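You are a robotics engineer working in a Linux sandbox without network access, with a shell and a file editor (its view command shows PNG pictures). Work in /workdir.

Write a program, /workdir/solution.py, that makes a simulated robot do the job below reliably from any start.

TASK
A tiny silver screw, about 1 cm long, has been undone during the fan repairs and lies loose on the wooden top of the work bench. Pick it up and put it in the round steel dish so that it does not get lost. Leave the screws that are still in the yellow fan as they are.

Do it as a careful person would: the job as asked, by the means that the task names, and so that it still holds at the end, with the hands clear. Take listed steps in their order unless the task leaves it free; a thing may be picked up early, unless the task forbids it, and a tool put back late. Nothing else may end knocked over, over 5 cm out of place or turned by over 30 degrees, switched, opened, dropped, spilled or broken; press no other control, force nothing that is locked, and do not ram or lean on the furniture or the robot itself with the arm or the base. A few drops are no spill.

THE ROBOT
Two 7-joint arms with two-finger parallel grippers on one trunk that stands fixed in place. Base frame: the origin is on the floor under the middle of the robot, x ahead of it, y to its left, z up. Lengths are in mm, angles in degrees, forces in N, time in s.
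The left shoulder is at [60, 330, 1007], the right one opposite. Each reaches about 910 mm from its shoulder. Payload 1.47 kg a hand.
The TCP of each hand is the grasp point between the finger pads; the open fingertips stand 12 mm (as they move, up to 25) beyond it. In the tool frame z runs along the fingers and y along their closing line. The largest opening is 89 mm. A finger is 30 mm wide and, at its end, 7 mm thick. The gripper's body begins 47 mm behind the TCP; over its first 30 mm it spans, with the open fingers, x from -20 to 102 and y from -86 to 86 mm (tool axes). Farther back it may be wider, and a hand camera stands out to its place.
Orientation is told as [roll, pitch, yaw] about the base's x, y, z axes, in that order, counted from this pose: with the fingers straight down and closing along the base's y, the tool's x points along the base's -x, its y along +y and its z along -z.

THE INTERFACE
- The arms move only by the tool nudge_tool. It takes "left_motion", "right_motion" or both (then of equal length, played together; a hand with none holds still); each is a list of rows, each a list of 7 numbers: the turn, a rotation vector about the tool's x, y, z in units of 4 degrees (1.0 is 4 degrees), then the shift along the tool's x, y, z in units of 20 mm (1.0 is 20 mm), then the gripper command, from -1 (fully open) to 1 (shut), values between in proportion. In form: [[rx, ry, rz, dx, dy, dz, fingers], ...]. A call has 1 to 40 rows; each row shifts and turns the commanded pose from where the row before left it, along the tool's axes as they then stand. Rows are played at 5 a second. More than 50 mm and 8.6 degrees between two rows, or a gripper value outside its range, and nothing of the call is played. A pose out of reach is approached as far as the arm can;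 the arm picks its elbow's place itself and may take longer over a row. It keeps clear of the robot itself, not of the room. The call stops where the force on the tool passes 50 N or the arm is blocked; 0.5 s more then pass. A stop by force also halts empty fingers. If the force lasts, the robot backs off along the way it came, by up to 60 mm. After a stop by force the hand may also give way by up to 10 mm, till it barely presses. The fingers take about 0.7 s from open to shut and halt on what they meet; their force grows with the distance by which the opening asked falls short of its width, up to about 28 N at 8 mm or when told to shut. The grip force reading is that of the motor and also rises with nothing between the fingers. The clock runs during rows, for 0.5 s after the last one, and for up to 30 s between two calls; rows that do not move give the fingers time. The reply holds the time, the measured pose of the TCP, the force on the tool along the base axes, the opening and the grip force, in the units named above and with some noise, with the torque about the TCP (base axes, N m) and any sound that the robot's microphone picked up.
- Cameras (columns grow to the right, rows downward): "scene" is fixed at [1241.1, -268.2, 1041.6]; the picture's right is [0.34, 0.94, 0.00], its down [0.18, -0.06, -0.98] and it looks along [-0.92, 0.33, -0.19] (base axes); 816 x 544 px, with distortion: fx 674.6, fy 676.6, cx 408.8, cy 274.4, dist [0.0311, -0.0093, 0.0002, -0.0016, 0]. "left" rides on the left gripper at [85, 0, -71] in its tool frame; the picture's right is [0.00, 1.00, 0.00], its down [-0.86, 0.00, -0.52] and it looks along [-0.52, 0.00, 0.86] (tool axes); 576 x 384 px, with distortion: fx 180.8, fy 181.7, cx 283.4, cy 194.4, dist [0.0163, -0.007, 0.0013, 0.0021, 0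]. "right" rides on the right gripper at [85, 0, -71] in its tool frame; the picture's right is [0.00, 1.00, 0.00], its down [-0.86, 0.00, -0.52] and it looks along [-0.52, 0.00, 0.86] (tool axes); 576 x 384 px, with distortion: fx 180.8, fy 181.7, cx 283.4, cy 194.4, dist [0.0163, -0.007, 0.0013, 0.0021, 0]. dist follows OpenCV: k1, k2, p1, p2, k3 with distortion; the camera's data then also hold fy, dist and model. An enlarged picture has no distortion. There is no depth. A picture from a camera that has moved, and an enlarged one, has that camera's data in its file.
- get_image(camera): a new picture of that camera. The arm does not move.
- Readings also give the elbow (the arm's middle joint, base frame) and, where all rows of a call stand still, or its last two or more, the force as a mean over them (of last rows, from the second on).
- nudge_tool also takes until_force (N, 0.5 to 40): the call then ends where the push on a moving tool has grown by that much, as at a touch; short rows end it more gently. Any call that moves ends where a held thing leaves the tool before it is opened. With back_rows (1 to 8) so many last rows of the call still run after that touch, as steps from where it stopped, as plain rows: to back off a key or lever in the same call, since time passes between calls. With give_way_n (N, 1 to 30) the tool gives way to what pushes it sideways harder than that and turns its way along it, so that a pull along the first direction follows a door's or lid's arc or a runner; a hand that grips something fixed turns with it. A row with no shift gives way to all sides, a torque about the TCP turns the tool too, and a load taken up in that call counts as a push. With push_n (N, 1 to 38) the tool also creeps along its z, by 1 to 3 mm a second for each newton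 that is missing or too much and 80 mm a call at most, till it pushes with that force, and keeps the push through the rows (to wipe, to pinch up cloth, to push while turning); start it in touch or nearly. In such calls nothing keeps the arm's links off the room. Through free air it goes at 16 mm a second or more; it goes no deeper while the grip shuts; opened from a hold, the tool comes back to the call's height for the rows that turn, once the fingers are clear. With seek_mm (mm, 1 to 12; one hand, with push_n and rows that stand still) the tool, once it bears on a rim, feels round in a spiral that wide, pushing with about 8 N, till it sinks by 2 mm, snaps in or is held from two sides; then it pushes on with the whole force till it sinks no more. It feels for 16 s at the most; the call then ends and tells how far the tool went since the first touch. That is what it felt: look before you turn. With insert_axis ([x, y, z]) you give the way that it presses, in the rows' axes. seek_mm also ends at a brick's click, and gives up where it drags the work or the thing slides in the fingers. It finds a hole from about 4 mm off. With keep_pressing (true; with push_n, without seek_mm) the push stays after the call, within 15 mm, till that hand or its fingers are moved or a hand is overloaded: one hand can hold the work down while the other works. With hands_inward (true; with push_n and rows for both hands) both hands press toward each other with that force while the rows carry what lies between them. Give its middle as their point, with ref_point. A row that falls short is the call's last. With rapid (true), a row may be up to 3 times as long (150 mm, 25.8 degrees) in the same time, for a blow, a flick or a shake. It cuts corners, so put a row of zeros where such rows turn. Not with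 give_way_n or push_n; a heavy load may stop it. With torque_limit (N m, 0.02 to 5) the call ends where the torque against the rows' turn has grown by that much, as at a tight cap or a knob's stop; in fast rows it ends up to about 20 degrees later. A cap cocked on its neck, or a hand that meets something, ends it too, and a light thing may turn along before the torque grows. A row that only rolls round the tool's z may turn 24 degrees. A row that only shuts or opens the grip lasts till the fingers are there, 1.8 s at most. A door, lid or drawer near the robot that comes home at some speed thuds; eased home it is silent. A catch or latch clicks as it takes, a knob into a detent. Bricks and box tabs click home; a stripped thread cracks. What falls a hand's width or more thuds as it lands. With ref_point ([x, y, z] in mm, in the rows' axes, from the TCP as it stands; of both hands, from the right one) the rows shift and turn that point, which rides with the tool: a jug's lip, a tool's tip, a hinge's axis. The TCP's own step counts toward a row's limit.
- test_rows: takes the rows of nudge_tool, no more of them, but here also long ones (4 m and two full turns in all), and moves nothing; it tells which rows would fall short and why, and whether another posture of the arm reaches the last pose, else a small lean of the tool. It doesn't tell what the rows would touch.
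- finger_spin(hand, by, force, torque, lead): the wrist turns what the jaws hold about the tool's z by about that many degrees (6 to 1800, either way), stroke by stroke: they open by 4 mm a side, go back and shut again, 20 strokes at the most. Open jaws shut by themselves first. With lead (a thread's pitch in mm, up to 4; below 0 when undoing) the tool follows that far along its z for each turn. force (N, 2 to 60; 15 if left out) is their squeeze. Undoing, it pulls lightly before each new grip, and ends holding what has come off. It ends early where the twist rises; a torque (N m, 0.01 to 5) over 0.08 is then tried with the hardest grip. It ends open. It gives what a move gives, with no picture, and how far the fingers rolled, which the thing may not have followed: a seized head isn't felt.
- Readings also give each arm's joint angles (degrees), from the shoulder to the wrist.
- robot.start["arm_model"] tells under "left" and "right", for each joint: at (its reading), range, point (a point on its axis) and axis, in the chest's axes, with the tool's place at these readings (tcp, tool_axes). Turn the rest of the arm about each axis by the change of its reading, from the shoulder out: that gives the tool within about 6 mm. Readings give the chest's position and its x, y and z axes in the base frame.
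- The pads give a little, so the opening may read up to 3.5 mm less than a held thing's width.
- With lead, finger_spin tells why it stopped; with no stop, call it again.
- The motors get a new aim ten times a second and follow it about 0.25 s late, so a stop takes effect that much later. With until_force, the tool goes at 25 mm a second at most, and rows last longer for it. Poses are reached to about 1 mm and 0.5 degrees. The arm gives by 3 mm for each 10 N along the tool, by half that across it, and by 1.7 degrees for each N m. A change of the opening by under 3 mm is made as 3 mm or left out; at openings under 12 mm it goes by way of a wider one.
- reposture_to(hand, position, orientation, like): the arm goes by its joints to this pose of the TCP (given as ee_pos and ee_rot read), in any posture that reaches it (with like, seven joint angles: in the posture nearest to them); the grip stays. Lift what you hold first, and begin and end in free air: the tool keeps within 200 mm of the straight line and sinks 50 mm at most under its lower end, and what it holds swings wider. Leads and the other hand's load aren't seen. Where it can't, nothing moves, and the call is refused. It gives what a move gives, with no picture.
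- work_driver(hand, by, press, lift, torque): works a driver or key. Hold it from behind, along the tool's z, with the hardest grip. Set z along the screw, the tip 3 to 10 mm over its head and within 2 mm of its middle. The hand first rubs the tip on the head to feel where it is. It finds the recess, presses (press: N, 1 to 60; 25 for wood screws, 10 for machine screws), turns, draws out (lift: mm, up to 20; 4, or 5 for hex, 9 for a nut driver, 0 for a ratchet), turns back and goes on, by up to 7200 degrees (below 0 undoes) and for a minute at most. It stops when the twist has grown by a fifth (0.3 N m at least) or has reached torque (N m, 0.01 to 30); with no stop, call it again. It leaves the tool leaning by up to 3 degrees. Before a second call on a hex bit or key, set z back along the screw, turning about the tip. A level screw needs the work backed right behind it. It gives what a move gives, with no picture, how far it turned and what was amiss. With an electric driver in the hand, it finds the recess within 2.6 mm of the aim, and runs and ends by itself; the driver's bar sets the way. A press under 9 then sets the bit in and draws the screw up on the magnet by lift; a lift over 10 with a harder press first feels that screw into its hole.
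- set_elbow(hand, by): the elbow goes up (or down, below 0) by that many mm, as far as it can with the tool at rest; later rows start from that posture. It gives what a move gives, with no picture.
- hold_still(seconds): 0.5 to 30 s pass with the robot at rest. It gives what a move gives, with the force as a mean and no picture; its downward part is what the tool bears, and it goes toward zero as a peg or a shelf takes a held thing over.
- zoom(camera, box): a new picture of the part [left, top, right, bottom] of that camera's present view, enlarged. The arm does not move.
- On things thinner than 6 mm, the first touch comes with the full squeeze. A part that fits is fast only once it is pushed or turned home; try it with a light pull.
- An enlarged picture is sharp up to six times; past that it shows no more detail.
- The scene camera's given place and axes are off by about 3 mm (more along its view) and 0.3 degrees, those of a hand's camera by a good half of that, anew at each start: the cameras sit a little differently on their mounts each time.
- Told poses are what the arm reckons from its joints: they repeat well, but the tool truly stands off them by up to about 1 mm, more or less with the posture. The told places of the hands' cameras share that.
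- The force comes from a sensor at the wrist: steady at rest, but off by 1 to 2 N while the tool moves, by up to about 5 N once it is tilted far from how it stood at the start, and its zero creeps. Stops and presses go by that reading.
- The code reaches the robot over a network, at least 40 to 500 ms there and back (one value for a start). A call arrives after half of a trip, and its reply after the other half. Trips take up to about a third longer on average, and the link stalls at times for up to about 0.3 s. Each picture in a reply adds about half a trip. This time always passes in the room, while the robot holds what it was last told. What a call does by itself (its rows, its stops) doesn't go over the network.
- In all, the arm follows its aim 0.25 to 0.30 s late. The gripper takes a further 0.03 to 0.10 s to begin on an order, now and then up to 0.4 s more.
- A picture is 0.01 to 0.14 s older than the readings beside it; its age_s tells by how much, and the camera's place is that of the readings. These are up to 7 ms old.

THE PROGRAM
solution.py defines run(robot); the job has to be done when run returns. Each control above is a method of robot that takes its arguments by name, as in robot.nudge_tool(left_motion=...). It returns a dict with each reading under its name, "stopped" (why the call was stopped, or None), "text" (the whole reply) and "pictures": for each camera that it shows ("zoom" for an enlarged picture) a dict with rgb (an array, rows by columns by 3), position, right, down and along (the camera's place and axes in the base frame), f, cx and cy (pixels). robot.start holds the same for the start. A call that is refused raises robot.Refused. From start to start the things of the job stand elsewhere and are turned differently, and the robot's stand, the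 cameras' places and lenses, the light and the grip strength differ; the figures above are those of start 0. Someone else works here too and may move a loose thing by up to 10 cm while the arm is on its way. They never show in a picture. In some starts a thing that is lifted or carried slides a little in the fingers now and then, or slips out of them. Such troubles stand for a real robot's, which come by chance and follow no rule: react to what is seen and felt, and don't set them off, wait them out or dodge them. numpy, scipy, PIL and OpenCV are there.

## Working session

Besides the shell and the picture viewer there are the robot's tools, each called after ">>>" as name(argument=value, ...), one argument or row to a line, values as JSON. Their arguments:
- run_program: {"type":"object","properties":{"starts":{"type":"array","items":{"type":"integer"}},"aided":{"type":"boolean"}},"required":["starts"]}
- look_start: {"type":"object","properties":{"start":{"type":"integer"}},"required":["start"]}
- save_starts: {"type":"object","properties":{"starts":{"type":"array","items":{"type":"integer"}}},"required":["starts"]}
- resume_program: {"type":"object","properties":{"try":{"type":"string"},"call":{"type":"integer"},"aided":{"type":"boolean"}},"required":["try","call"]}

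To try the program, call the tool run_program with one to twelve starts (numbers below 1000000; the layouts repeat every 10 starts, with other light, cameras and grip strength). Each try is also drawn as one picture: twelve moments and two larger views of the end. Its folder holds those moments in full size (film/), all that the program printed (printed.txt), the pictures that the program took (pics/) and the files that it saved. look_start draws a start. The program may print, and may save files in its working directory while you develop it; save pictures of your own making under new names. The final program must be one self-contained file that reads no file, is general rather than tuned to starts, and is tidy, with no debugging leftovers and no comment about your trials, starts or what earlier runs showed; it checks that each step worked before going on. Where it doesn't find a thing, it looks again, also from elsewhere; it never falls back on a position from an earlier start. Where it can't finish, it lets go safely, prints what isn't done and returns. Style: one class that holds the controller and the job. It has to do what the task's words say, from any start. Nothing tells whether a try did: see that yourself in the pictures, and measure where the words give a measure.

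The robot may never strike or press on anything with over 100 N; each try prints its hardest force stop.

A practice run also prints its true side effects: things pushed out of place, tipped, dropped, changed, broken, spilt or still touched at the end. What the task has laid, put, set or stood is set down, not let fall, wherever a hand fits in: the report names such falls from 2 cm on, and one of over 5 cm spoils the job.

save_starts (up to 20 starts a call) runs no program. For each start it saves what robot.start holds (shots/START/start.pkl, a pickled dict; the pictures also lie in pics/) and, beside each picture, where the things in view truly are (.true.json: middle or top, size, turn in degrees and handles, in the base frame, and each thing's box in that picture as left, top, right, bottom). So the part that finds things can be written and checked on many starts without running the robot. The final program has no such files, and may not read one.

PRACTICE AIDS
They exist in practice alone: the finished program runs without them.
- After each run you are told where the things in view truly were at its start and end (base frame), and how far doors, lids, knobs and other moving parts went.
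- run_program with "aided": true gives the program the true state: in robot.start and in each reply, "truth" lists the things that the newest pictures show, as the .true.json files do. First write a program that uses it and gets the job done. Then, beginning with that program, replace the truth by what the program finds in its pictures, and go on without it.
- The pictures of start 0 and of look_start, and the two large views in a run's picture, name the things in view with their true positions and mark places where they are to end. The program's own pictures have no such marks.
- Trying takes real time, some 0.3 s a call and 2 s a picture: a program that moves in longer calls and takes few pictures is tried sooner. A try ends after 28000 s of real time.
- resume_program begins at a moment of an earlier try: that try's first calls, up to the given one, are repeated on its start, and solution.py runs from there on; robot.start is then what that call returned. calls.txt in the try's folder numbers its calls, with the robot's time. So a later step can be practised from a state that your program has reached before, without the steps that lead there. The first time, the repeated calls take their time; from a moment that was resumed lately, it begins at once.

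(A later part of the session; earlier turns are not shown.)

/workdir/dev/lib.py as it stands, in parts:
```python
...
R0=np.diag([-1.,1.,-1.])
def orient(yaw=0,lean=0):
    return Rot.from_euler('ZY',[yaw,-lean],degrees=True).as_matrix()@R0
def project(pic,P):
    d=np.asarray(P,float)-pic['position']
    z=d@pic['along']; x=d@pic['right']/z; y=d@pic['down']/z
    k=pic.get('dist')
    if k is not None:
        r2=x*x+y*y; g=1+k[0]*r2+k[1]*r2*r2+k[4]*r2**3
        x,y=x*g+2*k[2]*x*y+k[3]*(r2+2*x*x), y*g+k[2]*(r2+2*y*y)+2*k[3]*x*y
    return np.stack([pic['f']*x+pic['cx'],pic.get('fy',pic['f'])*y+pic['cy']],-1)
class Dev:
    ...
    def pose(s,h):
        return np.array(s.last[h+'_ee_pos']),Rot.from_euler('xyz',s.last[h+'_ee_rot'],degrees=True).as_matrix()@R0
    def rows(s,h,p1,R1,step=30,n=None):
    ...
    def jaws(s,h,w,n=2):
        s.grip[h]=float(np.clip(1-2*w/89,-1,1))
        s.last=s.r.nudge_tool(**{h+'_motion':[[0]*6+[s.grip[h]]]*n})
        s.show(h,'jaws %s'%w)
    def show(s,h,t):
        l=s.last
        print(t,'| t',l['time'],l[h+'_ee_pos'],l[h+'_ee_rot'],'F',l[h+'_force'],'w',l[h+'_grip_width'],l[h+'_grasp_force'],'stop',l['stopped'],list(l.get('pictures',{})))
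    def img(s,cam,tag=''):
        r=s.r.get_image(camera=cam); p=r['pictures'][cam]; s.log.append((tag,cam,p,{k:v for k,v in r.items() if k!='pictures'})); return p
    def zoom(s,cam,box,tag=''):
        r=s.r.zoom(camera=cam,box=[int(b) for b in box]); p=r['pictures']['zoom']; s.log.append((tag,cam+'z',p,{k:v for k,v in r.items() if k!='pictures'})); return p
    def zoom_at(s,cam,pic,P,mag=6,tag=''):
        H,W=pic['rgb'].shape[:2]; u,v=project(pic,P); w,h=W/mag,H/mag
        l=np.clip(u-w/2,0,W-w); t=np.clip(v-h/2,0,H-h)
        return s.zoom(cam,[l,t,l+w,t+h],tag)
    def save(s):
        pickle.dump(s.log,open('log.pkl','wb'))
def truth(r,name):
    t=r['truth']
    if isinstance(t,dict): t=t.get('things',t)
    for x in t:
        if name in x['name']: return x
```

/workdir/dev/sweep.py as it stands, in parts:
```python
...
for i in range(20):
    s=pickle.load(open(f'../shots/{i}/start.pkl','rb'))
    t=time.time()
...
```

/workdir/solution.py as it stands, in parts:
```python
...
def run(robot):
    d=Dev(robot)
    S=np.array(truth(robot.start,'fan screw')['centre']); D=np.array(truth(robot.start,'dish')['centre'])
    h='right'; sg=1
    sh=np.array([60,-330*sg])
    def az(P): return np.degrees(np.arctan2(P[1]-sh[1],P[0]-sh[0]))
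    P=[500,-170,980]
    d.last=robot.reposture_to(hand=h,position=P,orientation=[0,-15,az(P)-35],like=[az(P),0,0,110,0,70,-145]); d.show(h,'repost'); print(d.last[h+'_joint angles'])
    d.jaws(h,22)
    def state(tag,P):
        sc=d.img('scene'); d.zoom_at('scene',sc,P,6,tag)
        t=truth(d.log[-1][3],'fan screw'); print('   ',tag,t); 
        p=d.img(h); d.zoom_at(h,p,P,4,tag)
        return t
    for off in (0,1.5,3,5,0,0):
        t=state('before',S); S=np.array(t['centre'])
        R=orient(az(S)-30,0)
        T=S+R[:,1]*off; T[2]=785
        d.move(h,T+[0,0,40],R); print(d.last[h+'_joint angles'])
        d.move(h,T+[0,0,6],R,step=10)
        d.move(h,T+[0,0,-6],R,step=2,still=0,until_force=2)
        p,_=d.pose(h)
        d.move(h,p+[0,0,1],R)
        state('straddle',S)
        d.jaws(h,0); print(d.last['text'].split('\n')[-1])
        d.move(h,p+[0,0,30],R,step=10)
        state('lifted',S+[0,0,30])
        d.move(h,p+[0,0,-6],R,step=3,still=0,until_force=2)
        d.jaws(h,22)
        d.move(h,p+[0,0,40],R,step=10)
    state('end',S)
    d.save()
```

View /workdir/m.png

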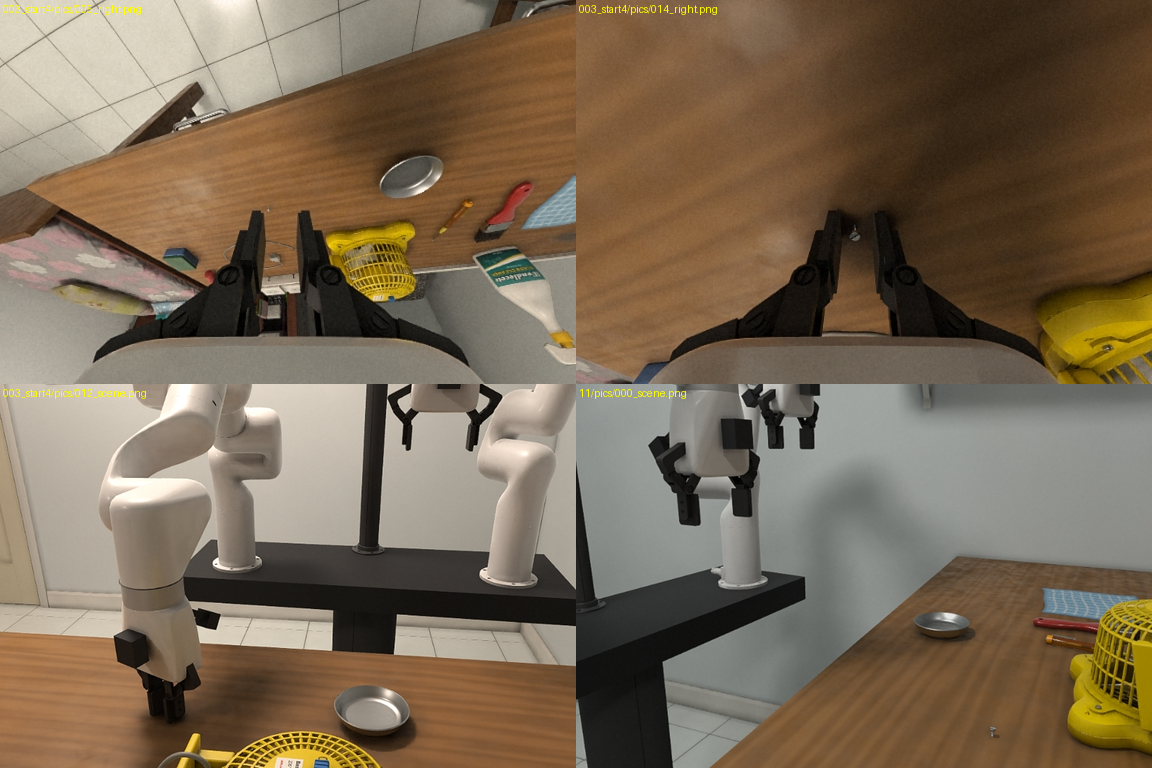

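```bash
cd /workdir/dev; cat > geo.py <<'EOF'
from lib import *
ims=[]
for i,h,plane in((8,'right','xz'),(9,'left','yz'),(1,'left','xz')):
    s=pickle.load(open(f'../shots/{i}/start.pkl','rb')); p=s['pictures']['scene']
    T=np.array(s[h+'_ee_pos']); k=3 if i!=1 else 6
    im=cv2.resize(p['rgb'],None,fx=k,fy=k,interpolation=cv2.INTER_CUBIC)
    def pr(a,z):
        v=[a,0,z] if plane=='xz' else [0,a,z]
        return tuple(((project(p,T+R0@np.array(v))+.5)*k).astype(int).tolist())
    for a in range(-100,121,20):
        cv2.line(im,pr(a,40),pr(a,-240),(255,0,0) if a==0 else (0,200,0),1); cv2.putText(im,str(a),pr(a,50),0,.4,(255,0,0))
    for z in range(-240,41,20):
        cv2.line(im,pr(-100,z),pr(120,z),(255,0,0) if z==0 else (0,200,0),1); cv2.putText(im,str(z),pr(120,z),0,.4,(255,0,0))
    c=pr(0,-80); l=max(0,c[0]-450); t=max(0,c[1]-500)
    ims.append(im[t:t+1000,l:l+900])
cv2.imwrite('../m.png',np.hstack([ims[0],ims[2]])[...,::-1]); cv2.imwrite('../m0.png',ims[1][...,::-1])
EOF
python3 geo.py
```

```text
(no output)
```

View /workdir/m.png

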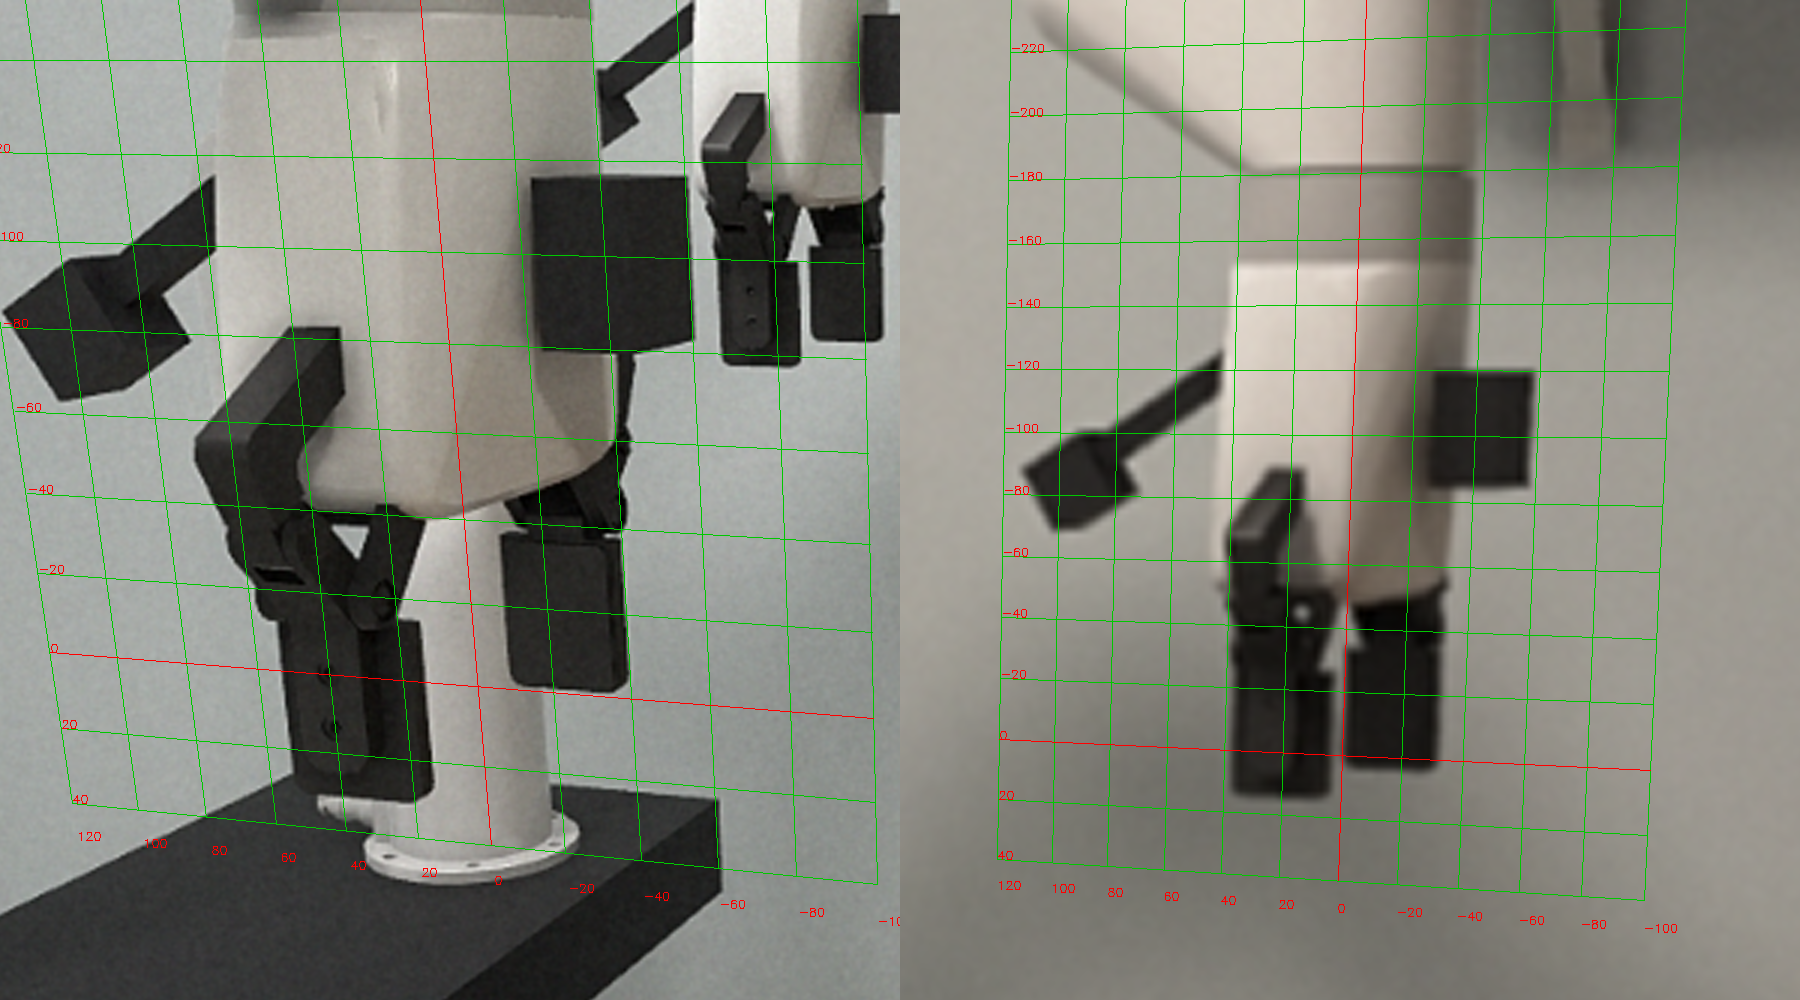

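View /workdir/m0.png

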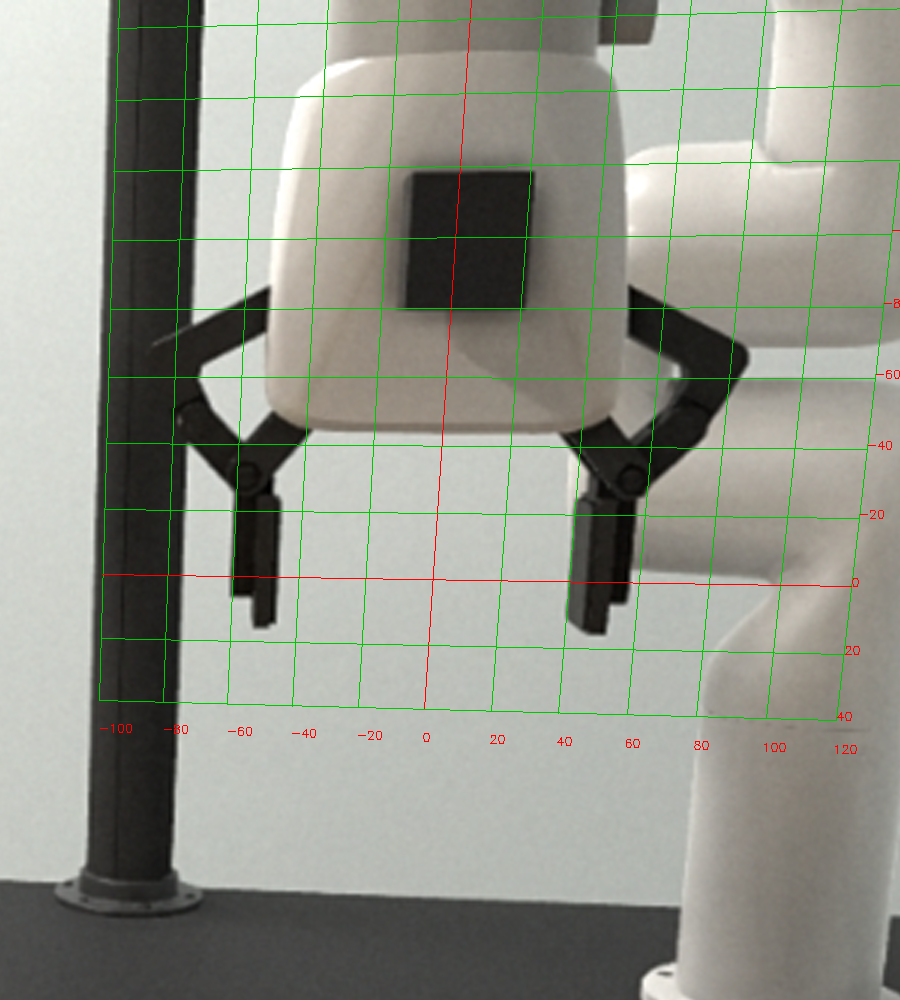

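```bash
cd /workdir; cat > dev/e3.py <<'EOF'
TIP=25.0; HALF=15.0; GAP=26.0
class Col(Dev):
    def __init__(s,robot):
        super().__init__(robot); s.bench=760.; s.st={}
        s.sh={'left':np.array([60,330,1007.]),'right':np.array([60,-330,1007.])}
    def pose_of(s,h,st):
        x,y,ht,sw,lean=st
        yaw=np.degrees(np.arctan2(y-s.sh[h][1],x-s.sh[h][0]))+sw
        R=orient(yaw,lean); a=np.radians(abs(lean))
        inset=np.clip(2/max(np.tan(a),1e-3),3.5,HALF)
        ahead=np.sign(lean)*(TIP*np.sin(a)-HALF*np.cos(a)+inset)
        drop=TIP*np.cos(a)+HALF*np.sin(a)
        f=np.array([np.cos(np.radians(yaw)),np.sin(np.radians(yaw)),0])
        return np.array([x,y,s.bench+ht+drop])-ahead*f,R
    def slack(s,h,st):
        p,R=s.pose_of(h,st); v=p-246.7*R[:,2]-s.sh[h]; al=v@R[:,2]
        return 648.9-np.hypot(al,np.linalg.norm(v-al*R[:,2])-76)
    def back(s,h,st,ht):
        p,R=s.pose_of(h,st); z=R[:,2]; d=z[:2]/z[2]*(ht-st[2])
        return np.array([st[0]+d[0],st[1]+d[1],ht,st[3],st[4]])
    def go(s,h,st,step=30,**kw):
        a=s.st[h]; st=np.array(st,float)
        n=int(np.ceil(max(np.linalg.norm(st[:3]-a[:3])/step,(abs(st[3]-a[3])+abs(st[4]-a[4])+np.linalg.norm(st[:2]-a[:2])/9)/7,1)))
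        poses=[s.pose_of(h,a+(st-a)*i/n) for i in range(1,n+1)]
        for k in range(0,n,39):
            p,R=s.pose(h); rows=[]
            for q,Q in poses[k:k+39]:
                rows.append([*(Rot.from_matrix(R.T@Q).as_rotvec(degrees=True)/4).tolist(),*(R.T@(q-p)/20).tolist(),s.grip[h]]); p,R=q,Q
            if not kw: rows.append([0]*6+[s.grip[h]])
            s.last=s.r.nudge_tool(**{h+'_motion':rows},**kw)
            if s.last['stopped']: break
        err=s.pose(h)[0]-poses[-1][0]
        s.st[h]=st+[*err,0,0] if s.last['stopped'] else st
        print(h,'go',st.round(1),'err',err.round(1),'slack',round(s.slack(h,st)),s.last[h+'_joint angles'],'w',s.last[h+'_grip_width'],(s.last['stopped'] or '')[:150],s.last['time'])
    def best(s,h,P):
        sg=1 if h=='left' else -1; o=[]
        for sw in range(25,336,10):
            for lean in range(-45,21,5):
                st=[P[0],P[1],0,sw,lean]
                if s.slack(h,st)>14 and s.slack(h,s.back(h,st,70))>14:
                    o.append((abs(lean)/10+abs(sw-s.st[h][3])/120,st))
        return min(o) if o else (99,None)
    def tr(s,n):
        r=s.r.get_image(camera='scene'); t=truth(r,n)
        return None if t is None else np.array(t['centre'])
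def run(robot):
    d=Col(robot)
    S=np.array(truth(robot.start,'fan screw')['centre']); D=np.array(truth(robot.start,'dish')['centre'])
    for c,p in robot.start['pictures'].items(): d.log.append(('start',c,p,{k:v for k,v in robot.start.items() if k!='pictures'}))
    for h,sg in(('left',1),('right',-1)):
        st=np.array([510,sg*175,200,180-sg*145,20.]); p,R=d.pose_of(h,st)
        d.last=robot.reposture_to(hand=h,position=p.tolist(),orientation=Rot.from_matrix(R@R0).as_euler('xyz',degrees=True).tolist(),like=[20,0,0,110,0,70,-145]); d.st[h]=st
        print(h,d.last[h+'_joint angles'],d.last['stopped'],d.last['time'])
        d.jaws(h,0)
    for h in('left','right'):
        p=d.img(h,'survey')
        for t in (0,120):
            for l in (0,186,372): d.zoom(h,[l,t,l+204,t+136],'tile')
        d.zoom(h,[235,180,331,244],'tips')
    p=d.img('scene','survey')
    for l in (0,396): d.zoom('scene',[l,264,l+420,544],'tile')
    h=min(('left','right'),key=lambda h:d.best(h,S)[0]+d.best(h,D)[0]); o='left' if h=='right' else 'right'
    d.go(o,[400,480*(1 if o=='left' else -1),260,d.st[o][3],0])
    d.jaws(h,GAP)
    for k in range(3):
        st=np.array(d.best(h,S)[1]); print('stance',h,st)
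        d.go(h,d.back(h,st,130)); p=d.img(h,'high')
        d.go(h,d.back(h,st,70)); p=d.img(h,'hover'); d.zoom_at(h,p,S,3,'hover')
        t=truth(d.log[-1][3],'fan screw') or truth(d.log[-2][3],'fan screw'); print(t)
        if t is None or np.linalg.norm(np.array(t['centre'])-S)<3: break
        S=np.array(t['centre']); print('MOVED',S)
    d.go(h,d.back(h,st,20),step=15); d.zoom_at(h,p,S,1,'near1'); p=d.img(h,'near'); d.zoom_at(h,p,S,4,'near')
    d.go(h,d.back(h,st,4),step=8)
    low=d.st[h].copy(); low=st+[0,0,-8,0,0]
    d.go(h,st+[0,0,4,0,0],step=8)
    d.go(h,low,step=2,until_force=2)
    d.go(h,d.st[h]+[0,0,1,0,0])
    p=d.img(h,'straddle'); d.zoom_at(h,p,S,4,'straddle')
    d.jaws(h,0)
    d.go(h,d.back(h,d.st[h],38),step=10); d.zoom(h,[211,170,355,266],'held')
    t=d.tr('dish'); D=D if t is None else t
    st=np.array(d.best(h,D)[1]); print('stance',h,st)
    d.go(h,d.back(h,st,38),step=20); p=d.img(h,'overdish'); d.zoom_at(h,p,D,1.6,'overdish')
    D2=np.array(truth(d.log[-1][3],'dish')['centre'])
    if np.linalg.norm(D2-D)>4:
        print('DISH MOVED',D2); D=D2; st=np.array(d.best(h,D)[1]); d.go(h,d.back(h,st,38),step=20)
    d.go(h,st+[0,0,14,0,0],step=8)
    d.go(h,st+[0,0,-8,0,0],step=2,until_force=2)
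    print('floor',d.st[h])
    d.go(h,d.st[h]+[0,0,1,0,0])
    d.jaws(h,18)
    d.go(h,d.back(h,d.st[h],110),step=12); p=d.img(h,'done'); d.zoom_at(h,p,D,3,'done')
    print(truth(d.log[-1][3],'fan screw'))
    p=d.img('scene','done'); d.zoom_at('scene',p,D,4,'done')
    d.save()
EOF
cat dev/lib.py dev/e3.py > solution.py
```

```text
(no output)
```

>>> run_program(
  starts=[0,1,2,3,5,6,7,8,9,14],
  aided=true,
)

```text
start 0: the program ran to its end; ended at 47 s after 56 calls; force stops 0; side effects: none; picture: runs/004_start0/film.png
truly, at the start (base frame, mm): spare fan screw 1 middle [776.0, -65.0, 765.0], turned 127.0 degrees; screw dish middle [668.0, 88.0, 772.0], turned 23.0 degrees
truly, at the end (base frame, mm): spare fan screw 1 middle [665.0, 86.0, 769.0], turned 158.0 degrees; screw dish middle [669.0, 88.0, 772.0], turned 23.0 degrees; desk fan screw 4 middle [917.0, -1.0, 792.0], turned 7.0 degrees; tester screwdriver middle [901.0, 266.0, 768.0], turned -3.0 degrees; desk fan motor cage middle [985.0, 74.0, 843.0], turned 7.0 degrees; desk fan impeller middle [984.0, 84.0, 797.0], turned to -0.0 degrees (shut 0.0, open 360.0); desk fan middle [984.0, 84.0, 776.0], turned 7.0 degrees; tool drawer middle [721.0, 350.0, 644.0], slid to 0.0 (shut 0.0, open 320.0); paint brush middle [890.0, 374.0, 768.0], turned 12.0 degrees; spares drawer middle [789.0, -236.0, 644.0], slid to 0.0 (shut 0.0, open 320.0)
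truly, parts that move: tool drawer slides from 0 (shut) to 320 (open) mm: 0 at the start, 0 to 0 on the way, 0 at the end; spares drawer slides from 0 (shut) to 320 (open) mm: 0 at the start, 0 to 0 on the way, 0 at the end; desk fan switch slides from 0 (shut) to 12 (open) mm: 0 at the start, 0 to 0 on the way, 0 at the end; desk fan impeller turns from 0 (shut) to 360 (open) degrees: -0 at the start, -0 to -0 on the way, -0 at the end
3  0.1] slack 33 [21.2, 47.5, 3.4, 59.5, -10.4, 60.1, -148.9] w 26.0  19.7
right go [757.3 -63.5  70.  335.   15. ] err [ 0.3 -0.2 -0.4] slack 29 [21.0, 54.6, 3.1, 57.1, -11.3, 55.3, -148.0] w 26.0  21.5
{'name': 'spare fan screw 1', 'centre': [776.0, -65.0, 765.0], 'size': [7.0, 7.0, 11.0], 'yaw': 127.0, 'tilt': 0, 'foot_top_z': [760.0, 771.0]}
right go [770.7 -64.6  20.  335.   15. ] err [-0.   0.3  0.1] slack 21 [20.6, 62.2, 3.1, 51.7, -11.7, 53.1, -148.1] w 26.0  23.7
right go [774.9 -64.9   4.  335.   15. ] err [ 0.4 -0.   0.2] slack 17 [20.6, 65.1, 2.9, 49.0, -11.8, 53.0, -147.5] w 26.0  26.0
right go [776. -65.   4. 335.  15.] err [-0.8  0.   0.4] slack 16 [20.7, 65.1, 2.9, 49.0, -11.8, 52.9, -147.5] w 26.0  27.1
right go [776. -65.  -8. 335.  15.] err [ 0.  -0.1  8.2] slack 16 [20.5, 65.8, 3.1, 48.5, -11.8, 52.7, -148.0] w 26.0 stopped in row 4 (right hand): the force on the tool changed by as much as was asked; the commanded pose now lies on the row's line, as far along as t 28.6
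right go [776.  -65.1   1.2 335.   15. ] err [ 0.5  0.1 -0.2] slack 16 [20.5, 66.4, 3.2, 47.0, -11.5, 54.0, -147.9] w 26.0  29.7
jaws 0 | t 31.7 [777.2, -65.0, 789.3] [0.1, -14.6, -5.0] F [0.3, 0.3, -0.3] w 7.2 27.1 stop None []
right go [766.2 -64.2  38.  335.   15. ] err [-0.5  0.2  0.2] slack 24 [20.5, 59.1, 3.6, 54.4, -12.1, 53.6, -147.5] w 7.2  33.4
stance right [668.  88.   0. 335.  10.]
right go [661.4  86.9  38.  335.   10. ] err [-0.7 -0.4 -0.7] slack 30 [30.9, 56.5, 9.3, 58.2, -14.3, 57.3, -147.6] w 7.2  36.9
right go [668.  88.  14. 335.  10.] err [ 0.4 -0.3 -0. ] slack 25 [31.1, 60.5, 9.0, 54.7, -14.7, 56.7, -147.4] w 7.2  39.1
right go [668.  88.  -8. 335.  10.] err [-0.  -0.  16.8] slack 26 [31.1, 60.9, 9.0, 54.8, -14.8, 56.3, -147.3] w 7.2 stopped in row 5 (right hand): the force on the tool changed by as much as was asked; the commanded pose now lies on the row's line, as far along as t 40.8
floor [667.99912664  87.9505997    8.77508351 335.          10.        ]
right go [668.   88.    9.8 335.   10. ] err [ 0.  -0.   0.3] slack 25 [31.1, 60.8, 9.0, 54.8, -14.8, 56.3, -147.3] w 7.2  41.9
jaws 18 | t 43.2 [667.1, 87.9, 797.3] [-0.1, -10.1, 9.6] F [0.1, 0.3, -0.1] w 17.9 0.0 stop None []
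right go [650.6  85.  110.  335.   10. ] err [ 0.2 -0.4 -0.4] slack 30 [30.5, 50.2, 10.9, 57.4, -14.0, 64.6, -147.6] w 17.9  46.0
{'name': 'spare fan screw 1', 'centre': [665.0, 86.0, 769.0], 'size': [7.0, 7.0, 11.0], 'yaw': 158.0, 'tilt': 75, 'foot_top_z': [764.0, 775.0]}

start 1: the program ran to its end; ended at 59 s after 56 calls; force stops 0; side effects: none; picture: runs/004_start1/film.png
truly, at the start (base frame, mm): spare fan screw 1 middle [828.0, -109.0, 765.0], turned -3.0 degrees; screw dish middle [659.0, 184.0, 772.0], turned 118.0 degrees; tool drawer middle [741.0, 305.0, 644.0], slid to 0.0 (shut 0.0, open 320.0)
truly, at the end (base frame, mm): spare fan screw 1 middle [840.0, -27.0, 762.0], turned -12.0 degrees; screw dish middle [659.0, 184.0, 772.0], turned 118.0 degrees; tester screwdriver middle [920.0, 218.0, 768.0], turned -4.0 degrees; desk fan screw 1 middle [917.0, 102.0, 792.0], turned 6.0 degrees; tool drawer middle [741.0, 305.0, 644.0], slid to 0.0 (shut 0.0, open 320.0); paint brush middle [911.0, 327.0, 768.0], turned 11.0 degrees; desk fan switch middle [992.0, 47.0, 905.0], slid to 0.0 (shut 0.0, open 12.0); desk fan motor cage middle [1001.0, 25.0, 843.0], turned 6.0 degrees; desk fan impeller middle [1000.0, 34.0, 797.0], turned to -0.0 degrees (shut 0.0, open 360.0); desk fan middle [1000.0, 34.0, 776.0], turned 6.0 degrees; dust cloth middle [887.0, 502.0, 761.0], its own corners [[769.0, 586.0, 761.0], [800.0, 392.0, 761.0], [996.0, 423.0, 761.0], [965.0, 616.0, 761.0]], 100% lying open
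truly, parts that move: tool drawer slides from 0 (shut) to 320 (open) mm: 0 at the start, 0 to 0 on the way, 0 at the end; desk fan switch slides from 0 (shut) to 12 (open) mm: 0 at the start, 0 to 0 on the way, 0 at the end; spares drawer slides from 0 (shut) to 320 (open) mm: 0 at the start, 0 to 0 on the way, 0 at the end; desk fan impeller turns from 0 (shut) to 360 (open) degrees: -0 at the start, -0 to -0 on the way, -0 at the end
 23.9, 45.6, -40.9] w 26.1  28.6
right go [ 803.4 -130.4   70.   205.   -25. ] err [-0.1  1.2  0.1] slack 42 [16.5, 53.1, -6.4, 63.5, 24.0, 43.2, -41.2] w 26.1  30.4
{'name': 'spare fan screw 1', 'centre': [828.0, -109.0, 765.0], 'size': [7.0, 7.0, 11.0], 'yaw': -3.0, 'tilt': 0, 'foot_top_z': [760.0, 771.0]}
right go [ 821.  -115.1   20.   205.   -25. ] err [ 0.4 -1.2 -0.7] slack 23 [16.2, 63.6, -5.6, 53.0, 23.2, 42.8, -40.4] w 26.1  32.7
right go [ 826.6 -110.2    4.   205.   -25. ] err [-0.5  0.1  1.1] slack 16 [15.9, 67.6, -5.1, 47.9, 22.9, 43.9, -40.0] w 26.1  35.1
right go [ 828. -109.    4.  205.  -25.] err [0.3 0.  0. ] slack 14 [16.1, 68.6, -5.4, 46.4, 22.6, 44.3, -39.1] w 26.1  36.2
right go [ 828. -109.   -8.  205.  -25.] err [ 0.7 -0.1  7.8] slack 14 [15.8, 69.4, -5.0, 45.5, 22.6, 44.5, -39.7] w 26.1 stopped in row 4 (right hand): the force on the tool changed by as much as was asked; the commanded pose now lies on the row's line, as far along as t 37.8
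right go [ 8.287e+02 -1.091e+02  8.000e-01  2.050e+02 -2.500e+01] err [-0.6  0.3 -0.4] slack 14 [16.0, 69.0, -5.2, 46.2, 22.6, 44.1, -39.2] w 26.1  39.0
jaws 0 | t 40.9 [827.2, -109.5, 789.5] [0.0, 25.0, -139.1] F [0.0, 0.3, -0.4] w 0.0 22.8 stop None []
right go [ 815.6 -120.5   38.   205.   -25. ] err [-0.3  0.1  0.3] slack 29 [16.0, 59.4, -5.2, 57.6, 23.0, 42.3, -40.4] w 0.0  42.8
stance right [659. 184.   0. 185. -20.]
right go [649.3 174.1  38.  185.  -20. ] err [-0.7 -0.  -0.2] slack 28 [45.0, 59.2, -9.0, 57.1, 13.1, 44.6, -11.9] w 0.0  47.8
right go [659. 184.  14. 185. -20.] err [ 0.3 -0.3 -0.3] slack 15 [44.2, 66.7, -8.8, 47.4, 12.7, 46.8, -10.4] w 0.0  50.1
right go [659. 184.  -8. 185. -20.] err [ 0.2 -0.2 14. ] slack 15 [43.9, 67.5, -8.4, 47.0, 12.7, 46.3, -11.0] w 0.0 stopped in row 6 (right hand): the force on the tool changed by as much as was asked; the commanded pose now lies on the row's line, as far along as t 52.1
floor [659.16508561 183.76430576   5.97738233 185.         -20.        ]
right go [659.2 183.8   7.  185.  -20. ] err [0.2 0.  0. ] slack 15 [43.9, 67.4, -8.4, 47.1, 12.7, 46.3, -11.0] w 0.0  53.2
jaws 18 | t 54.6 [659.4, 183.9, 795.7] [-0.1, 20.0, -134.7] F [-0.2, 0.0, 0.0] w 18.0 0.0 stop None []
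right go [632.9 157.  110.  185.  -20. ] err [-0.9  0.6  0.5] slack 44 [45.8, 47.7, -9.4, 65.4, 11.2, 47.9, -11.3] w 18.0  57.5
{'name': 'spare fan screw 1', 'centre': [840.0, -27.0, 762.0], 'size': [7.0, 7.0, 11.0], 'yaw': -12.0, 'tilt': 74, 'foot_top_z': [757.0, 768.0]}

start 2: the program ran to its end; ended at 57 s after 56 calls; force stops 0; side effects: none; picture: runs/004_start2/film.png
truly, at the start (base frame, mm): spare fan screw 1 middle [588.0, 38.0, 765.0], turned -101.0 degrees; screw dish middle [693.0, -88.0, 772.0], turned 139.0 degrees
truly, at the end (base frame, mm): spare fan screw 1 middle [694.0, -89.0, 773.0], turned -115.0 degrees; screw dish middle [693.0, -88.0, 772.0], turned 139.0 degrees; desk fan switch middle [957.0, -72.0, 905.0], slid to 0.0 (shut 0.0, open 12.0); desk fan motor cage middle [963.0, -96.0, 843.0], turned 0.0 degrees; desk fan impeller middle [963.0, -86.0, 797.0], turned to -0.0 degrees (shut 0.0, open 360.0); tester screwdriver middle [901.0, 105.0, 768.0], turned -10.0 degrees; desk fan middle [963.0, -86.0, 776.0], turned 0.0 degrees; desk fan cord middle [944.0, -365.0, 784.0]; tool drawer middle [732.0, 208.0, 644.0], slid to 0.0 (shut 0.0, open 320.0); paint brush middle [902.0, 213.0, 768.0], turned 5.0 degrees; desk fan plug middle [953.0, -368.0, 767.0], turned 100.0 degrees
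truly, parts that move: tool drawer slides from 0 (shut) to 320 (open) mm: 0 at the start, 0 to 0 on the way, 0 at the end; desk fan switch slides from 0 (shut) to 12 (open) mm: 0 at the start, 0 to 0 on the way, 0 at the end; desk fan impeller turns from 0 (shut) to 360 (open) degrees: -0 at the start, -0 to -0 on the way, -0 at the end
t [588.  38.   0. 325.   0.]
right go [588.  38. 130. 325.   0.] err [ 0.3 -0.4 -0.5] slack 61 [29.7, 37.6, 7.7, 73.0, -5.1, 69.8, -142.3] w 26.0  24.5
right go [588.  38.  70. 325.   0.] err [0.7 0.4 0.3] slack 73 [29.4, 40.7, 7.9, 77.7, -5.9, 62.0, -141.7] w 26.0  26.5
{'name': 'spare fan screw 1', 'centre': [588.0, 38.0, 765.0], 'size': [7.0, 7.0, 11.0], 'yaw': -101.0, 'tilt': 0, 'foot_top_z': [760.0, 771.0]}
right go [588.  38.  20. 325.   0.] err [-0.4  0.2  0.6] slack 80 [30.3, 44.0, 6.3, 80.6, -5.5, 55.6, -141.8] w 26.0  29.4
right go [588.  38.   4. 325.   0.] err [ 0.5 -0.2  0. ] slack 81 [29.9, 45.5, 6.6, 80.9, -5.4, 53.7, -142.1] w 26.0  32.3
right go [588.  38.   4. 325.   0.] err [ 0.3 -0.3 -0.1] slack 81 [30.3, 45.6, 6.4, 80.8, -5.8, 53.9, -141.7] w 26.0  33.6
right go [588.  38.  -8. 325.   0.] err [-1.3  0.9  8.2] slack 81 [30.3, 45.8, 6.4, 81.0, -5.9, 53.5, -141.5] w 26.0 stopped in row 4 (right hand): the force on the tool changed by as much as was asked; the commanded pose now lies on the row's line, as far along as t 35.3
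right go [586.7  38.9   1.2 325.    0. ] err [ 0.6 -1.   0.1] slack 81 [29.8, 46.0, 6.9, 80.5, -5.5, 54.2, -142.6] w 26.0  36.6
jaws 0 | t 39.2 [587.4, 37.8, 786.5] [0.2, 0.5, 0.3] F [-0.1, 0.1, 0.0] w 6.8 27.9 stop None []
right go [586.7  38.9  38.  325.    0. ] err [ 0.   0.3 -0.5] slack 78 [30.0, 42.7, 7.1, 80.0, -5.8, 57.7, -141.5] w 6.8  41.1
stance right [693. -88.   0. 325.   0.]
right go [693. -88.  38. 325.   0.] err [0.5 0.7 0.1] slack 44 [18.7, 50.9, 3.9, 65.3, -3.6, 63.8, -143.5] w 6.8  44.9
right go [693. -88.  14. 325.   0.] err [-0.3 -0.1  0.6] slack 46 [18.3, 52.3, 4.2, 66.7, -3.4, 60.9, -143.3] w 6.8  47.6
right go [693. -88.  -8. 325.   0.] err [ 0.5 -0.3 16.4] slack 47 [18.5, 53.1, 4.0, 66.5, -3.9, 60.5, -142.9] w 6.8 stopped in row 5 (right hand): the force on the tool changed by as much as was asked; the commanded pose now lies on the row's line, as far along as t 49.5
floor [693.5 -88.3   8.4 325.    0. ]
right go [693.5 -88.3   9.4 325.    0. ] err [ 0.2  0.2 -0.1] slack 46 [18.4, 53.0, 4.1, 66.4, -4.0, 60.6, -143.4] w 6.8  50.8
jaws 18 | t 52.3 [693.8, -88.1, 794.3] [-0.4, 0.2, -13.8] F [0.0, 0.3, 0.2] w 18.0 0.1 stop None []
right go [693.5 -88.3 110.  325.    0. ] err [-0.7 -0.9  0.4] slack 32 [17.9, 47.1, 5.3, 60.1, -4.0, 72.8, -143.2] w 18.0  55.1
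{'name': 'spare fan screw 1', 'centre': [694.0, -89.0, 773.0], 'size': [7.0, 7.0, 11.0], 'yaw': -115.0, 'tilt': 0, 'foot_top_z': [767.0, 778.0]}

start 3: the program ran to its end; ended at 55 s after 56 calls; force stops 0; side effects: none; picture: runs/004_start3/film.png
truly, at the start (base frame, mm): spare fan screw 1 middle [663.0, 7.0, 765.0], turned 77.0 degrees; screw dish middle [680.0, 280.0, 772.0], turned 173.0 degrees
truly, at the end (base frame, mm): spare fan screw 1 middle [680.0, 280.0, 773.0], turned 109.0 degrees; screw dish middle [680.0, 280.0, 772.0], turned 173.0 degrees; paint brush middle [896.0, 225.0, 768.0], turned 8.0 degrees; dust cloth middle [882.0, 402.0, 761.0], its own corners [[768.0, 492.0, 761.0], [789.0, 297.0, 761.0], [986.0, 316.0, 761.0], [965.0, 511.0, 761.0]], 100% lying open; tester screwdriver middle [899.0, 117.0, 768.0], turned -7.0 degrees; desk fan screw 1 middle [889.0, 1.0, 792.0], turned 3.0 degrees
truly, parts that move: tool drawer slides from 0 (shut) to 320 (open) mm: 0 at the start, 0 to 0 on the way, 0 at the end; desk fan switch slides from 0 (shut) to 12 (open) mm: 0 at the start, 0 to 0 on the way, 0 at the end; desk fan impeller turns from 0 (shut) to 360 (open) degrees: -0 at the start, -0 to -0 on the way, -0 at the end; spares drawer slides from 0 (shut) to 320 (open) mm: 0 at the start, 0 to 0 on the way, 0 at the end; spray bottle trigger turns from 0 (shut) to 20 (open) degrees: -0 at the start, -0 to -0 on the way, -0 at the end
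top None []
stance left [663.   7.   0.  35.   0.]
left go [663.   7. 130.  35.   0.] err [-1.  -0.7 -0.5] slack 21 [25.9, 49.6, 4.9, 52.4, -3.9, 78.2, -143.6] w 25.9  23.1
left go [663.   7.  70.  35.   0.] err [-0.2  0.6  0.1] slack 34 [25.2, 50.7, 5.3, 60.5, -4.2, 68.9, -142.9] w 25.9  25.0
{'name': 'spare fan screw 1', 'centre': [663.0, 7.0, 765.0], 'size': [7.0, 7.0, 11.0], 'yaw': 77.0, 'tilt': 0, 'foot_top_z': [760.0, 771.0]}
left go [663.   7.  20.  35.   0.] err [0.7 0.  0.2] slack 39 [24.9, 53.9, 5.5, 63.2, -4.9, 63.0, -143.1] w 25.9  27.7
left go [663.   7.   4.  35.   0.] err [-0.1  0.  -0.3] slack 40 [25.1, 55.5, 5.4, 62.9, -5.1, 62.1, -142.4] w 25.9  30.4
left go [663.   7.   4.  35.   0.] err [-0.1 -0.4  1.1] slack 40 [24.8, 54.9, 5.6, 63.9, -5.1, 61.2, -142.9] w 25.9  31.7
left go [663.   7.  -8.  35.   0.] err [ 0.  -0.4  8.3] slack 41 [24.8, 55.4, 5.7, 63.8, -5.2, 60.9, -142.8] w 25.9 stopped in row 4 (left hand): the force on the tool changed by as much as was asked; the commanded pose now lies on the row's line, as far along as th 33.2
left go [663.    6.6   1.3  35.    0. ] err [ 0.   0.1 -0.3] slack 40 [25.1, 55.8, 5.5, 62.8, -5.3, 61.9, -142.3] w 25.9  34.5
jaws 0 | t 37.0 [663.1, 6.7, 786.2] [0.3, 0.2, 7.1] F [0.0, 0.0, 0.0] w 6.8 27.3 stop None []
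left go [663.    6.6  38.   35.    0. ] err [-0.4  0.4  0. ] slack 37 [24.8, 52.8, 6.0, 62.0, -5.4, 65.6, -142.7] w 6.8  38.8
stance left [680. 280.   0.  35.   0.]
left go [680. 280.  38.  35.   0.] err [-0.5 -0.2  0. ] slack 99 [4.9, 37.7, -0.3, 88.0, 0.2, 53.9, -145.0] w 6.8  43.6
left go [680. 280.  14.  35.   0.] err [ 0.   0.3 -0.9] slack 102 [4.6, 40.1, -0.1, 88.4, 0.1, 51.3, -145.0] w 6.8  46.1
left go [680. 280.  -8.  35.   0.] err [ 0.3 -0.2 16.2] slack 103 [4.4, 40.9, 0.2, 87.8, 0.2, 51.4, -145.2] w 6.8 stopped in row 6 (left hand): the force on the tool changed by as much as was asked; the commanded pose now lies on the row's line, as far along as th 48.1
floor [680.3 279.8   8.2  35.    0. ]
left go [680.3 279.8   9.2  35.    0. ] err [0.4 0.  0.1] slack 102 [4.9, 40.8, -0.2, 87.9, -0.3, 51.5, -144.6] w 6.8  49.3
jaws 18 | t 50.8 [680.6, 279.7, 794.2] [0.4, -0.1, 30.4] F [0.1, 0.0, -0.1] w 18.0 0.0 stop None []
left go [680.3 279.8 110.   35.    0. ] err [-0.2  0.3  0.1] slack 86 [3.9, 33.1, 0.9, 83.2, -0.6, 63.5, -144.6] w 18.0  53.6
{'name': 'spare fan screw 1', 'centre': [680.0, 280.0, 773.0], 'size': [7.0, 7.0, 11.0], 'yaw': 109.0, 'tilt': 0, 'foot_top_z': [767.0, 778.0]}

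start 5: the program ran to its end; ended at 70 s after 56 calls; force stops 0; side effects: none; picture: runs/004_start5/film.png
truly, at the start (base frame, mm): spare fan screw 1 middle [641.0, -302.0, 765.0], turned -90.0 degrees; screw dish middle [628.0, 169.0, 772.0], turned -79.0 degrees
truly, at the end (base frame, mm): spare fan screw 1 middle [633.0, 167.0, 769.0], turned -52.0 degrees; screw dish middle [628.0, 169.0, 772.0], turned -79.0 degrees; tool drawer middle [775.0, 207.0, 644.0], slid to 0.0 (shut 0.0, open 320.0); tester screwdriver middle [947.0, 109.0, 768.0], turned -8.0 degrees; paint brush middle [945.0, 217.0, 768.0], turned 7.0 degrees; desk fan screw 1 middle [937.0, -7.0, 792.0], turned 2.0 degrees; dust cloth middle [933.0, 394.0, 761.0], its own corners [[820.0, 485.0, 761.0], [839.0, 290.0, 761.0], [1036.0, 308.0, 761.0], [1018.0, 503.0, 761.0]], 100% lying open
truly, parts that move: tool drawer slides from 0 (shut) to 320 (open) mm: 0 at the start, 0 to 0 on the way, 0 at the end; spares drawer slides from 0 (shut) to 320 (open) mm: 0 at the start, 0 to 0 on the way, 0 at the end; desk fan switch slides from 0 (shut) to 12 (open) mm: 0 at the start, 0 to 0 on the way, 0 at the end; desk fan impeller turns from 0 (shut) to 360 (open) degrees: -0 at the start, -0 to -0 on the way, -0 at the end
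0 [9.9, 24.2, -8.8, 94.0, 4.3, 62.0, -147.8] w 25.8  29.3
right go [ 641. -302.   70.  325.    0.] err [-0.1  0.2  0.7] slack 134 [9.4, 28.0, -7.8, 98.4, 4.7, 53.9, -148.0] w 25.8  31.5
{'name': 'spare fan screw 1', 'centre': [641.0, -302.0, 765.0], 'size': [7.0, 7.0, 11.0], 'yaw': -90.0, 'tilt': 0, 'foot_top_z': [760.0, 771.0]}
right go [ 641. -302.   20.  325.    0.] err [-0.4  0.4 -0.7] slack 141 [9.0, 32.6, -7.1, 100.3, 4.5, 47.5, -147.7] w 25.8  34.7
right go [ 641. -302.    4.  325.    0.] err [ 0.  -0.6  0.8] slack 142 [8.1, 33.9, -6.3, 100.7, 5.4, 45.4, -148.7] w 25.8  38.4
right go [ 641. -302.    4.  325.    0.] err [ 0.5  0.3 -0.4] slack 142 [8.6, 34.3, -6.6, 100.3, 4.8, 45.8, -147.9] w 25.8  39.8
right go [ 641. -302.   -8.  325.    0.] err [-0.6 -0.6  9.3] slack 143 [8.1, 34.5, -6.3, 100.4, 5.2, 45.7, -148.5] w 25.8 stopped in row 4 (right hand): the force on the tool changed by as much as was asked; the commanded pose now lies on the row's line, as far along as t 41.5
right go [ 640.4 -302.6    2.3  325.     0. ] err [-0.4  0.7 -0.2] slack 143 [8.5, 34.0, -6.4, 101.3, 4.9, 44.6, -148.1] w 25.8  43.2
jaws 0 | t 46.2 [640.0, -301.8, 787.1] [0.1, -0.4, -32.2] F [-0.2, 0.0, 0.2] w 7.1 28.1 stop None []
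right go [ 640.4 -302.6   38.   325.     0. ] err [ 1.1 -0.1  0.3] slack 140 [8.0, 31.0, -6.2, 99.2, 4.4, 50.3, -148.0] w 7.1  48.1
stance right [628. 169.   0. 325.  15.]
right go [617.9 167.9  38.  325.   15. ] err [ 1.4 -0.2 -1.2] slack 25 [43.2, 58.9, 1.6, 54.6, -13.0, 55.0, -135.9] w 7.1  55.5
right go [628. 169.  14. 325.  15.] err [0.6 0.1 0.6] slack 18 [42.7, 64.0, 1.9, 48.8, -12.9, 55.9, -137.2] w 7.1  59.0
right go [628. 169.  -8. 325.  15.] err [ 0.   0.2 16. ] slack 18 [42.5, 64.3, 2.1, 49.4, -12.8, 55.0, -136.7] w 7.1 stopped in row 6 (right hand): the force on the tool changed by as much as was asked; the commanded pose now lies on the row's line, as far along as t 61.1
floor [628.04903784 169.23917332   7.96956867 325.          15.        ]
right go [628.  169.2   9.  325.   15. ] err [ 0.  -0.1  0.1] slack 18 [42.8, 63.7, 1.7, 50.4, -13.2, 54.4, -136.2] w 7.1  62.5
jaws 18 | t 64.1 [628.5, 169.2, 797.0] [0.0, -15.3, 6.2] F [-0.3, 0.1, 0.1] w 18.0 0.0 stop None []
right go [601.1 166.3 110.  325.   15. ] err [-0.1  0.3  0.1] slack 29 [43.1, 50.6, 3.6, 57.2, -13.5, 60.9, -137.3] w 18.0  67.1
{'name': 'spare fan screw 1', 'centre': [633.0, 167.0, 769.0], 'size': [7.0, 7.0, 11.0], 'yaw': -52.0, 'tilt': 74, 'foot_top_z': [764.0, 775.0]}

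start 6: the program ran to its end; ended at 44 s after 56 calls; force stops 0; side effects: none; picture: runs/004_start6/film.png
truly, at the start (base frame, mm): spare fan screw 1 middle [528.0, 32.0, 765.0], turned -147.0 degrees; screw dish middle [643.0, 237.0, 772.0], turned 170.0 degrees
truly, at the end (base frame, mm): spare fan screw 1 middle [644.0, 237.0, 773.0], turned -124.0 degrees; screw dish middle [643.0, 237.0, 772.0], turned 170.0 degrees; tester screwdriver middle [893.0, 221.0, 768.0], turned -4.0 degrees; paint brush middle [883.0, 329.0, 768.0], turned 11.0 degrees; dust cloth middle [857.0, 504.0, 761.0], its own corners [[738.0, 587.0, 761.0], [771.0, 393.0, 761.0], [967.0, 426.0, 761.0], [934.0, 619.0, 761.0]], 100% lying open; desk fan switch middle [968.0, 51.0, 905.0], slid to 0.0 (shut 0.0, open 12.0); desk fan motor cage middle [976.0, 28.0, 843.0], turned 6.0 degrees; desk fan impeller middle [975.0, 37.0, 797.0], turned to -0.0 degrees (shut 0.0, open 360.0); desk fan screw 4 middle [908.0, -47.0, 792.0], turned 6.0 degrees; desk fan middle [975.0, 37.0, 776.0], turned 6.0 degrees
truly, parts that move: tool drawer slides from 0 (shut) to 320 (open) mm: 0 at the start, 0 to 0 on the way, 0 at the end; spares drawer slides from 0 (shut) to 320 (open) mm: 0 at the start, 0 to 0 on the way, 0 at the end; desk fan switch slides from 0 (shut) to 12 (open) mm: 0 at the start, 0 to 0 on the way, 0 at the end; desk fan impeller turns from 0 (shut) to 360 (open) degrees: -0 at the start, -0 to -0 on the way, -0 at the end
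32.   0.  35.   0.]
left go [528.  32. 130.  35.   0.] err [ 0.6  0.5 -0.6] slack 146 [28.3, 18.8, 4.8, 101.6, -2.1, 59.6, -143.7] w 26.0  17.8
left go [528.  32.  70.  35.   0.] err [-0.3  0.2  0.2] slack 161 [27.8, 23.2, 5.2, 105.5, -2.4, 51.5, -143.4] w 26.0  19.3
{'name': 'spare fan screw 1', 'centre': [528.0, 32.0, 765.0], 'size': [7.0, 7.0, 11.0], 'yaw': -147.0, 'tilt': 0, 'foot_top_z': [760.0, 771.0]}
left go [528.  32.  20.  35.   0.] err [ 0.3  0.2 -0.3] slack 168 [27.6, 28.0, 5.3, 107.5, -3.3, 44.7, -142.9] w 26.0  21.4
left go [528.  32.   4.  35.   0.] err [ 0.1 -0.2  0.4] slack 169 [27.9, 29.6, 5.1, 108.1, -4.1, 42.3, -142.2] w 26.0  23.3
left go [528.  32.   4.  35.   0.] err [ 0.2 -0.3  0.5] slack 169 [27.9, 29.5, 5.1, 108.1, -4.1, 42.3, -142.2] w 26.0  24.3
left go [528.  32.  -8.  35.   0.] err [-0.2  0.1  8.1] slack 170 [27.5, 30.1, 5.4, 107.9, -3.8, 42.3, -142.5] w 26.0 stopped in row 4 (left hand): the force on the tool changed by as much as was asked; the commanded pose now lies on the row's line, as far along as th 25.8
left go [527.8  32.1   1.1  35.    0. ] err [ 0.2 -0.1  0.1] slack 170 [27.5, 30.0, 5.4, 107.9, -3.8, 42.3, -142.6] w 26.0  26.8
jaws 0 | t 28.5 [528.0, 32.0, 786.2] [-0.1, 0.2, 2.5] F [-0.1, 0.1, 0.1] w 6.8 27.2 stop None []
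left go [527.8  32.1  38.   35.    0. ] err [-0.6 -0.1 -0.3] slack 166 [27.2, 26.3, 6.0, 106.8, -3.8, 47.4, -142.3] w 6.8  30.2
stance left [643. 237.   0.  35.   0.]
left go [643. 237.  38.  35.   0.] err [-0.5  1.   0.5] slack 131 [11.6, 31.9, -3.2, 97.7, 2.2, 50.2, -146.4] w 6.8  34.0
left go [643. 237.  14.  35.   0.] err [-0.4 -0.2 -0.6] slack 133 [11.4, 34.4, -2.8, 98.0, 2.2, 47.6, -146.3] w 6.8  35.9
left go [643. 237.  -8.  35.   0.] err [ 0.4 -0.2 16. ] slack 134 [11.3, 35.1, -2.6, 97.9, 2.1, 47.0, -146.3] w 6.8 stopped in row 6 (left hand): the force on the tool changed by as much as was asked; the commanded pose now lies on the row's line, as far along as th 37.7
floor [643.4 236.8   8.   35.    0. ]
left go [643.4 236.8   9.   35.    0. ] err [0.2 0.2 0. ] slack 133 [11.5, 35.2, -2.8, 97.5, 1.6, 47.6, -146.3] w 6.8  38.8
jaws 18 | t 40.0 [643.6, 236.9, 794.0] [0.4, 0.0, 25.6] F [0.1, 0.2, 0.3] w 18.0 0.1 stop None []
left go [643.4 236.8 110.   35.    0. ] err [-0.5  0.6  0.1] slack 117 [10.6, 26.7, -1.9, 93.1, 1.1, 60.1, -145.6] w 18.0  42.7
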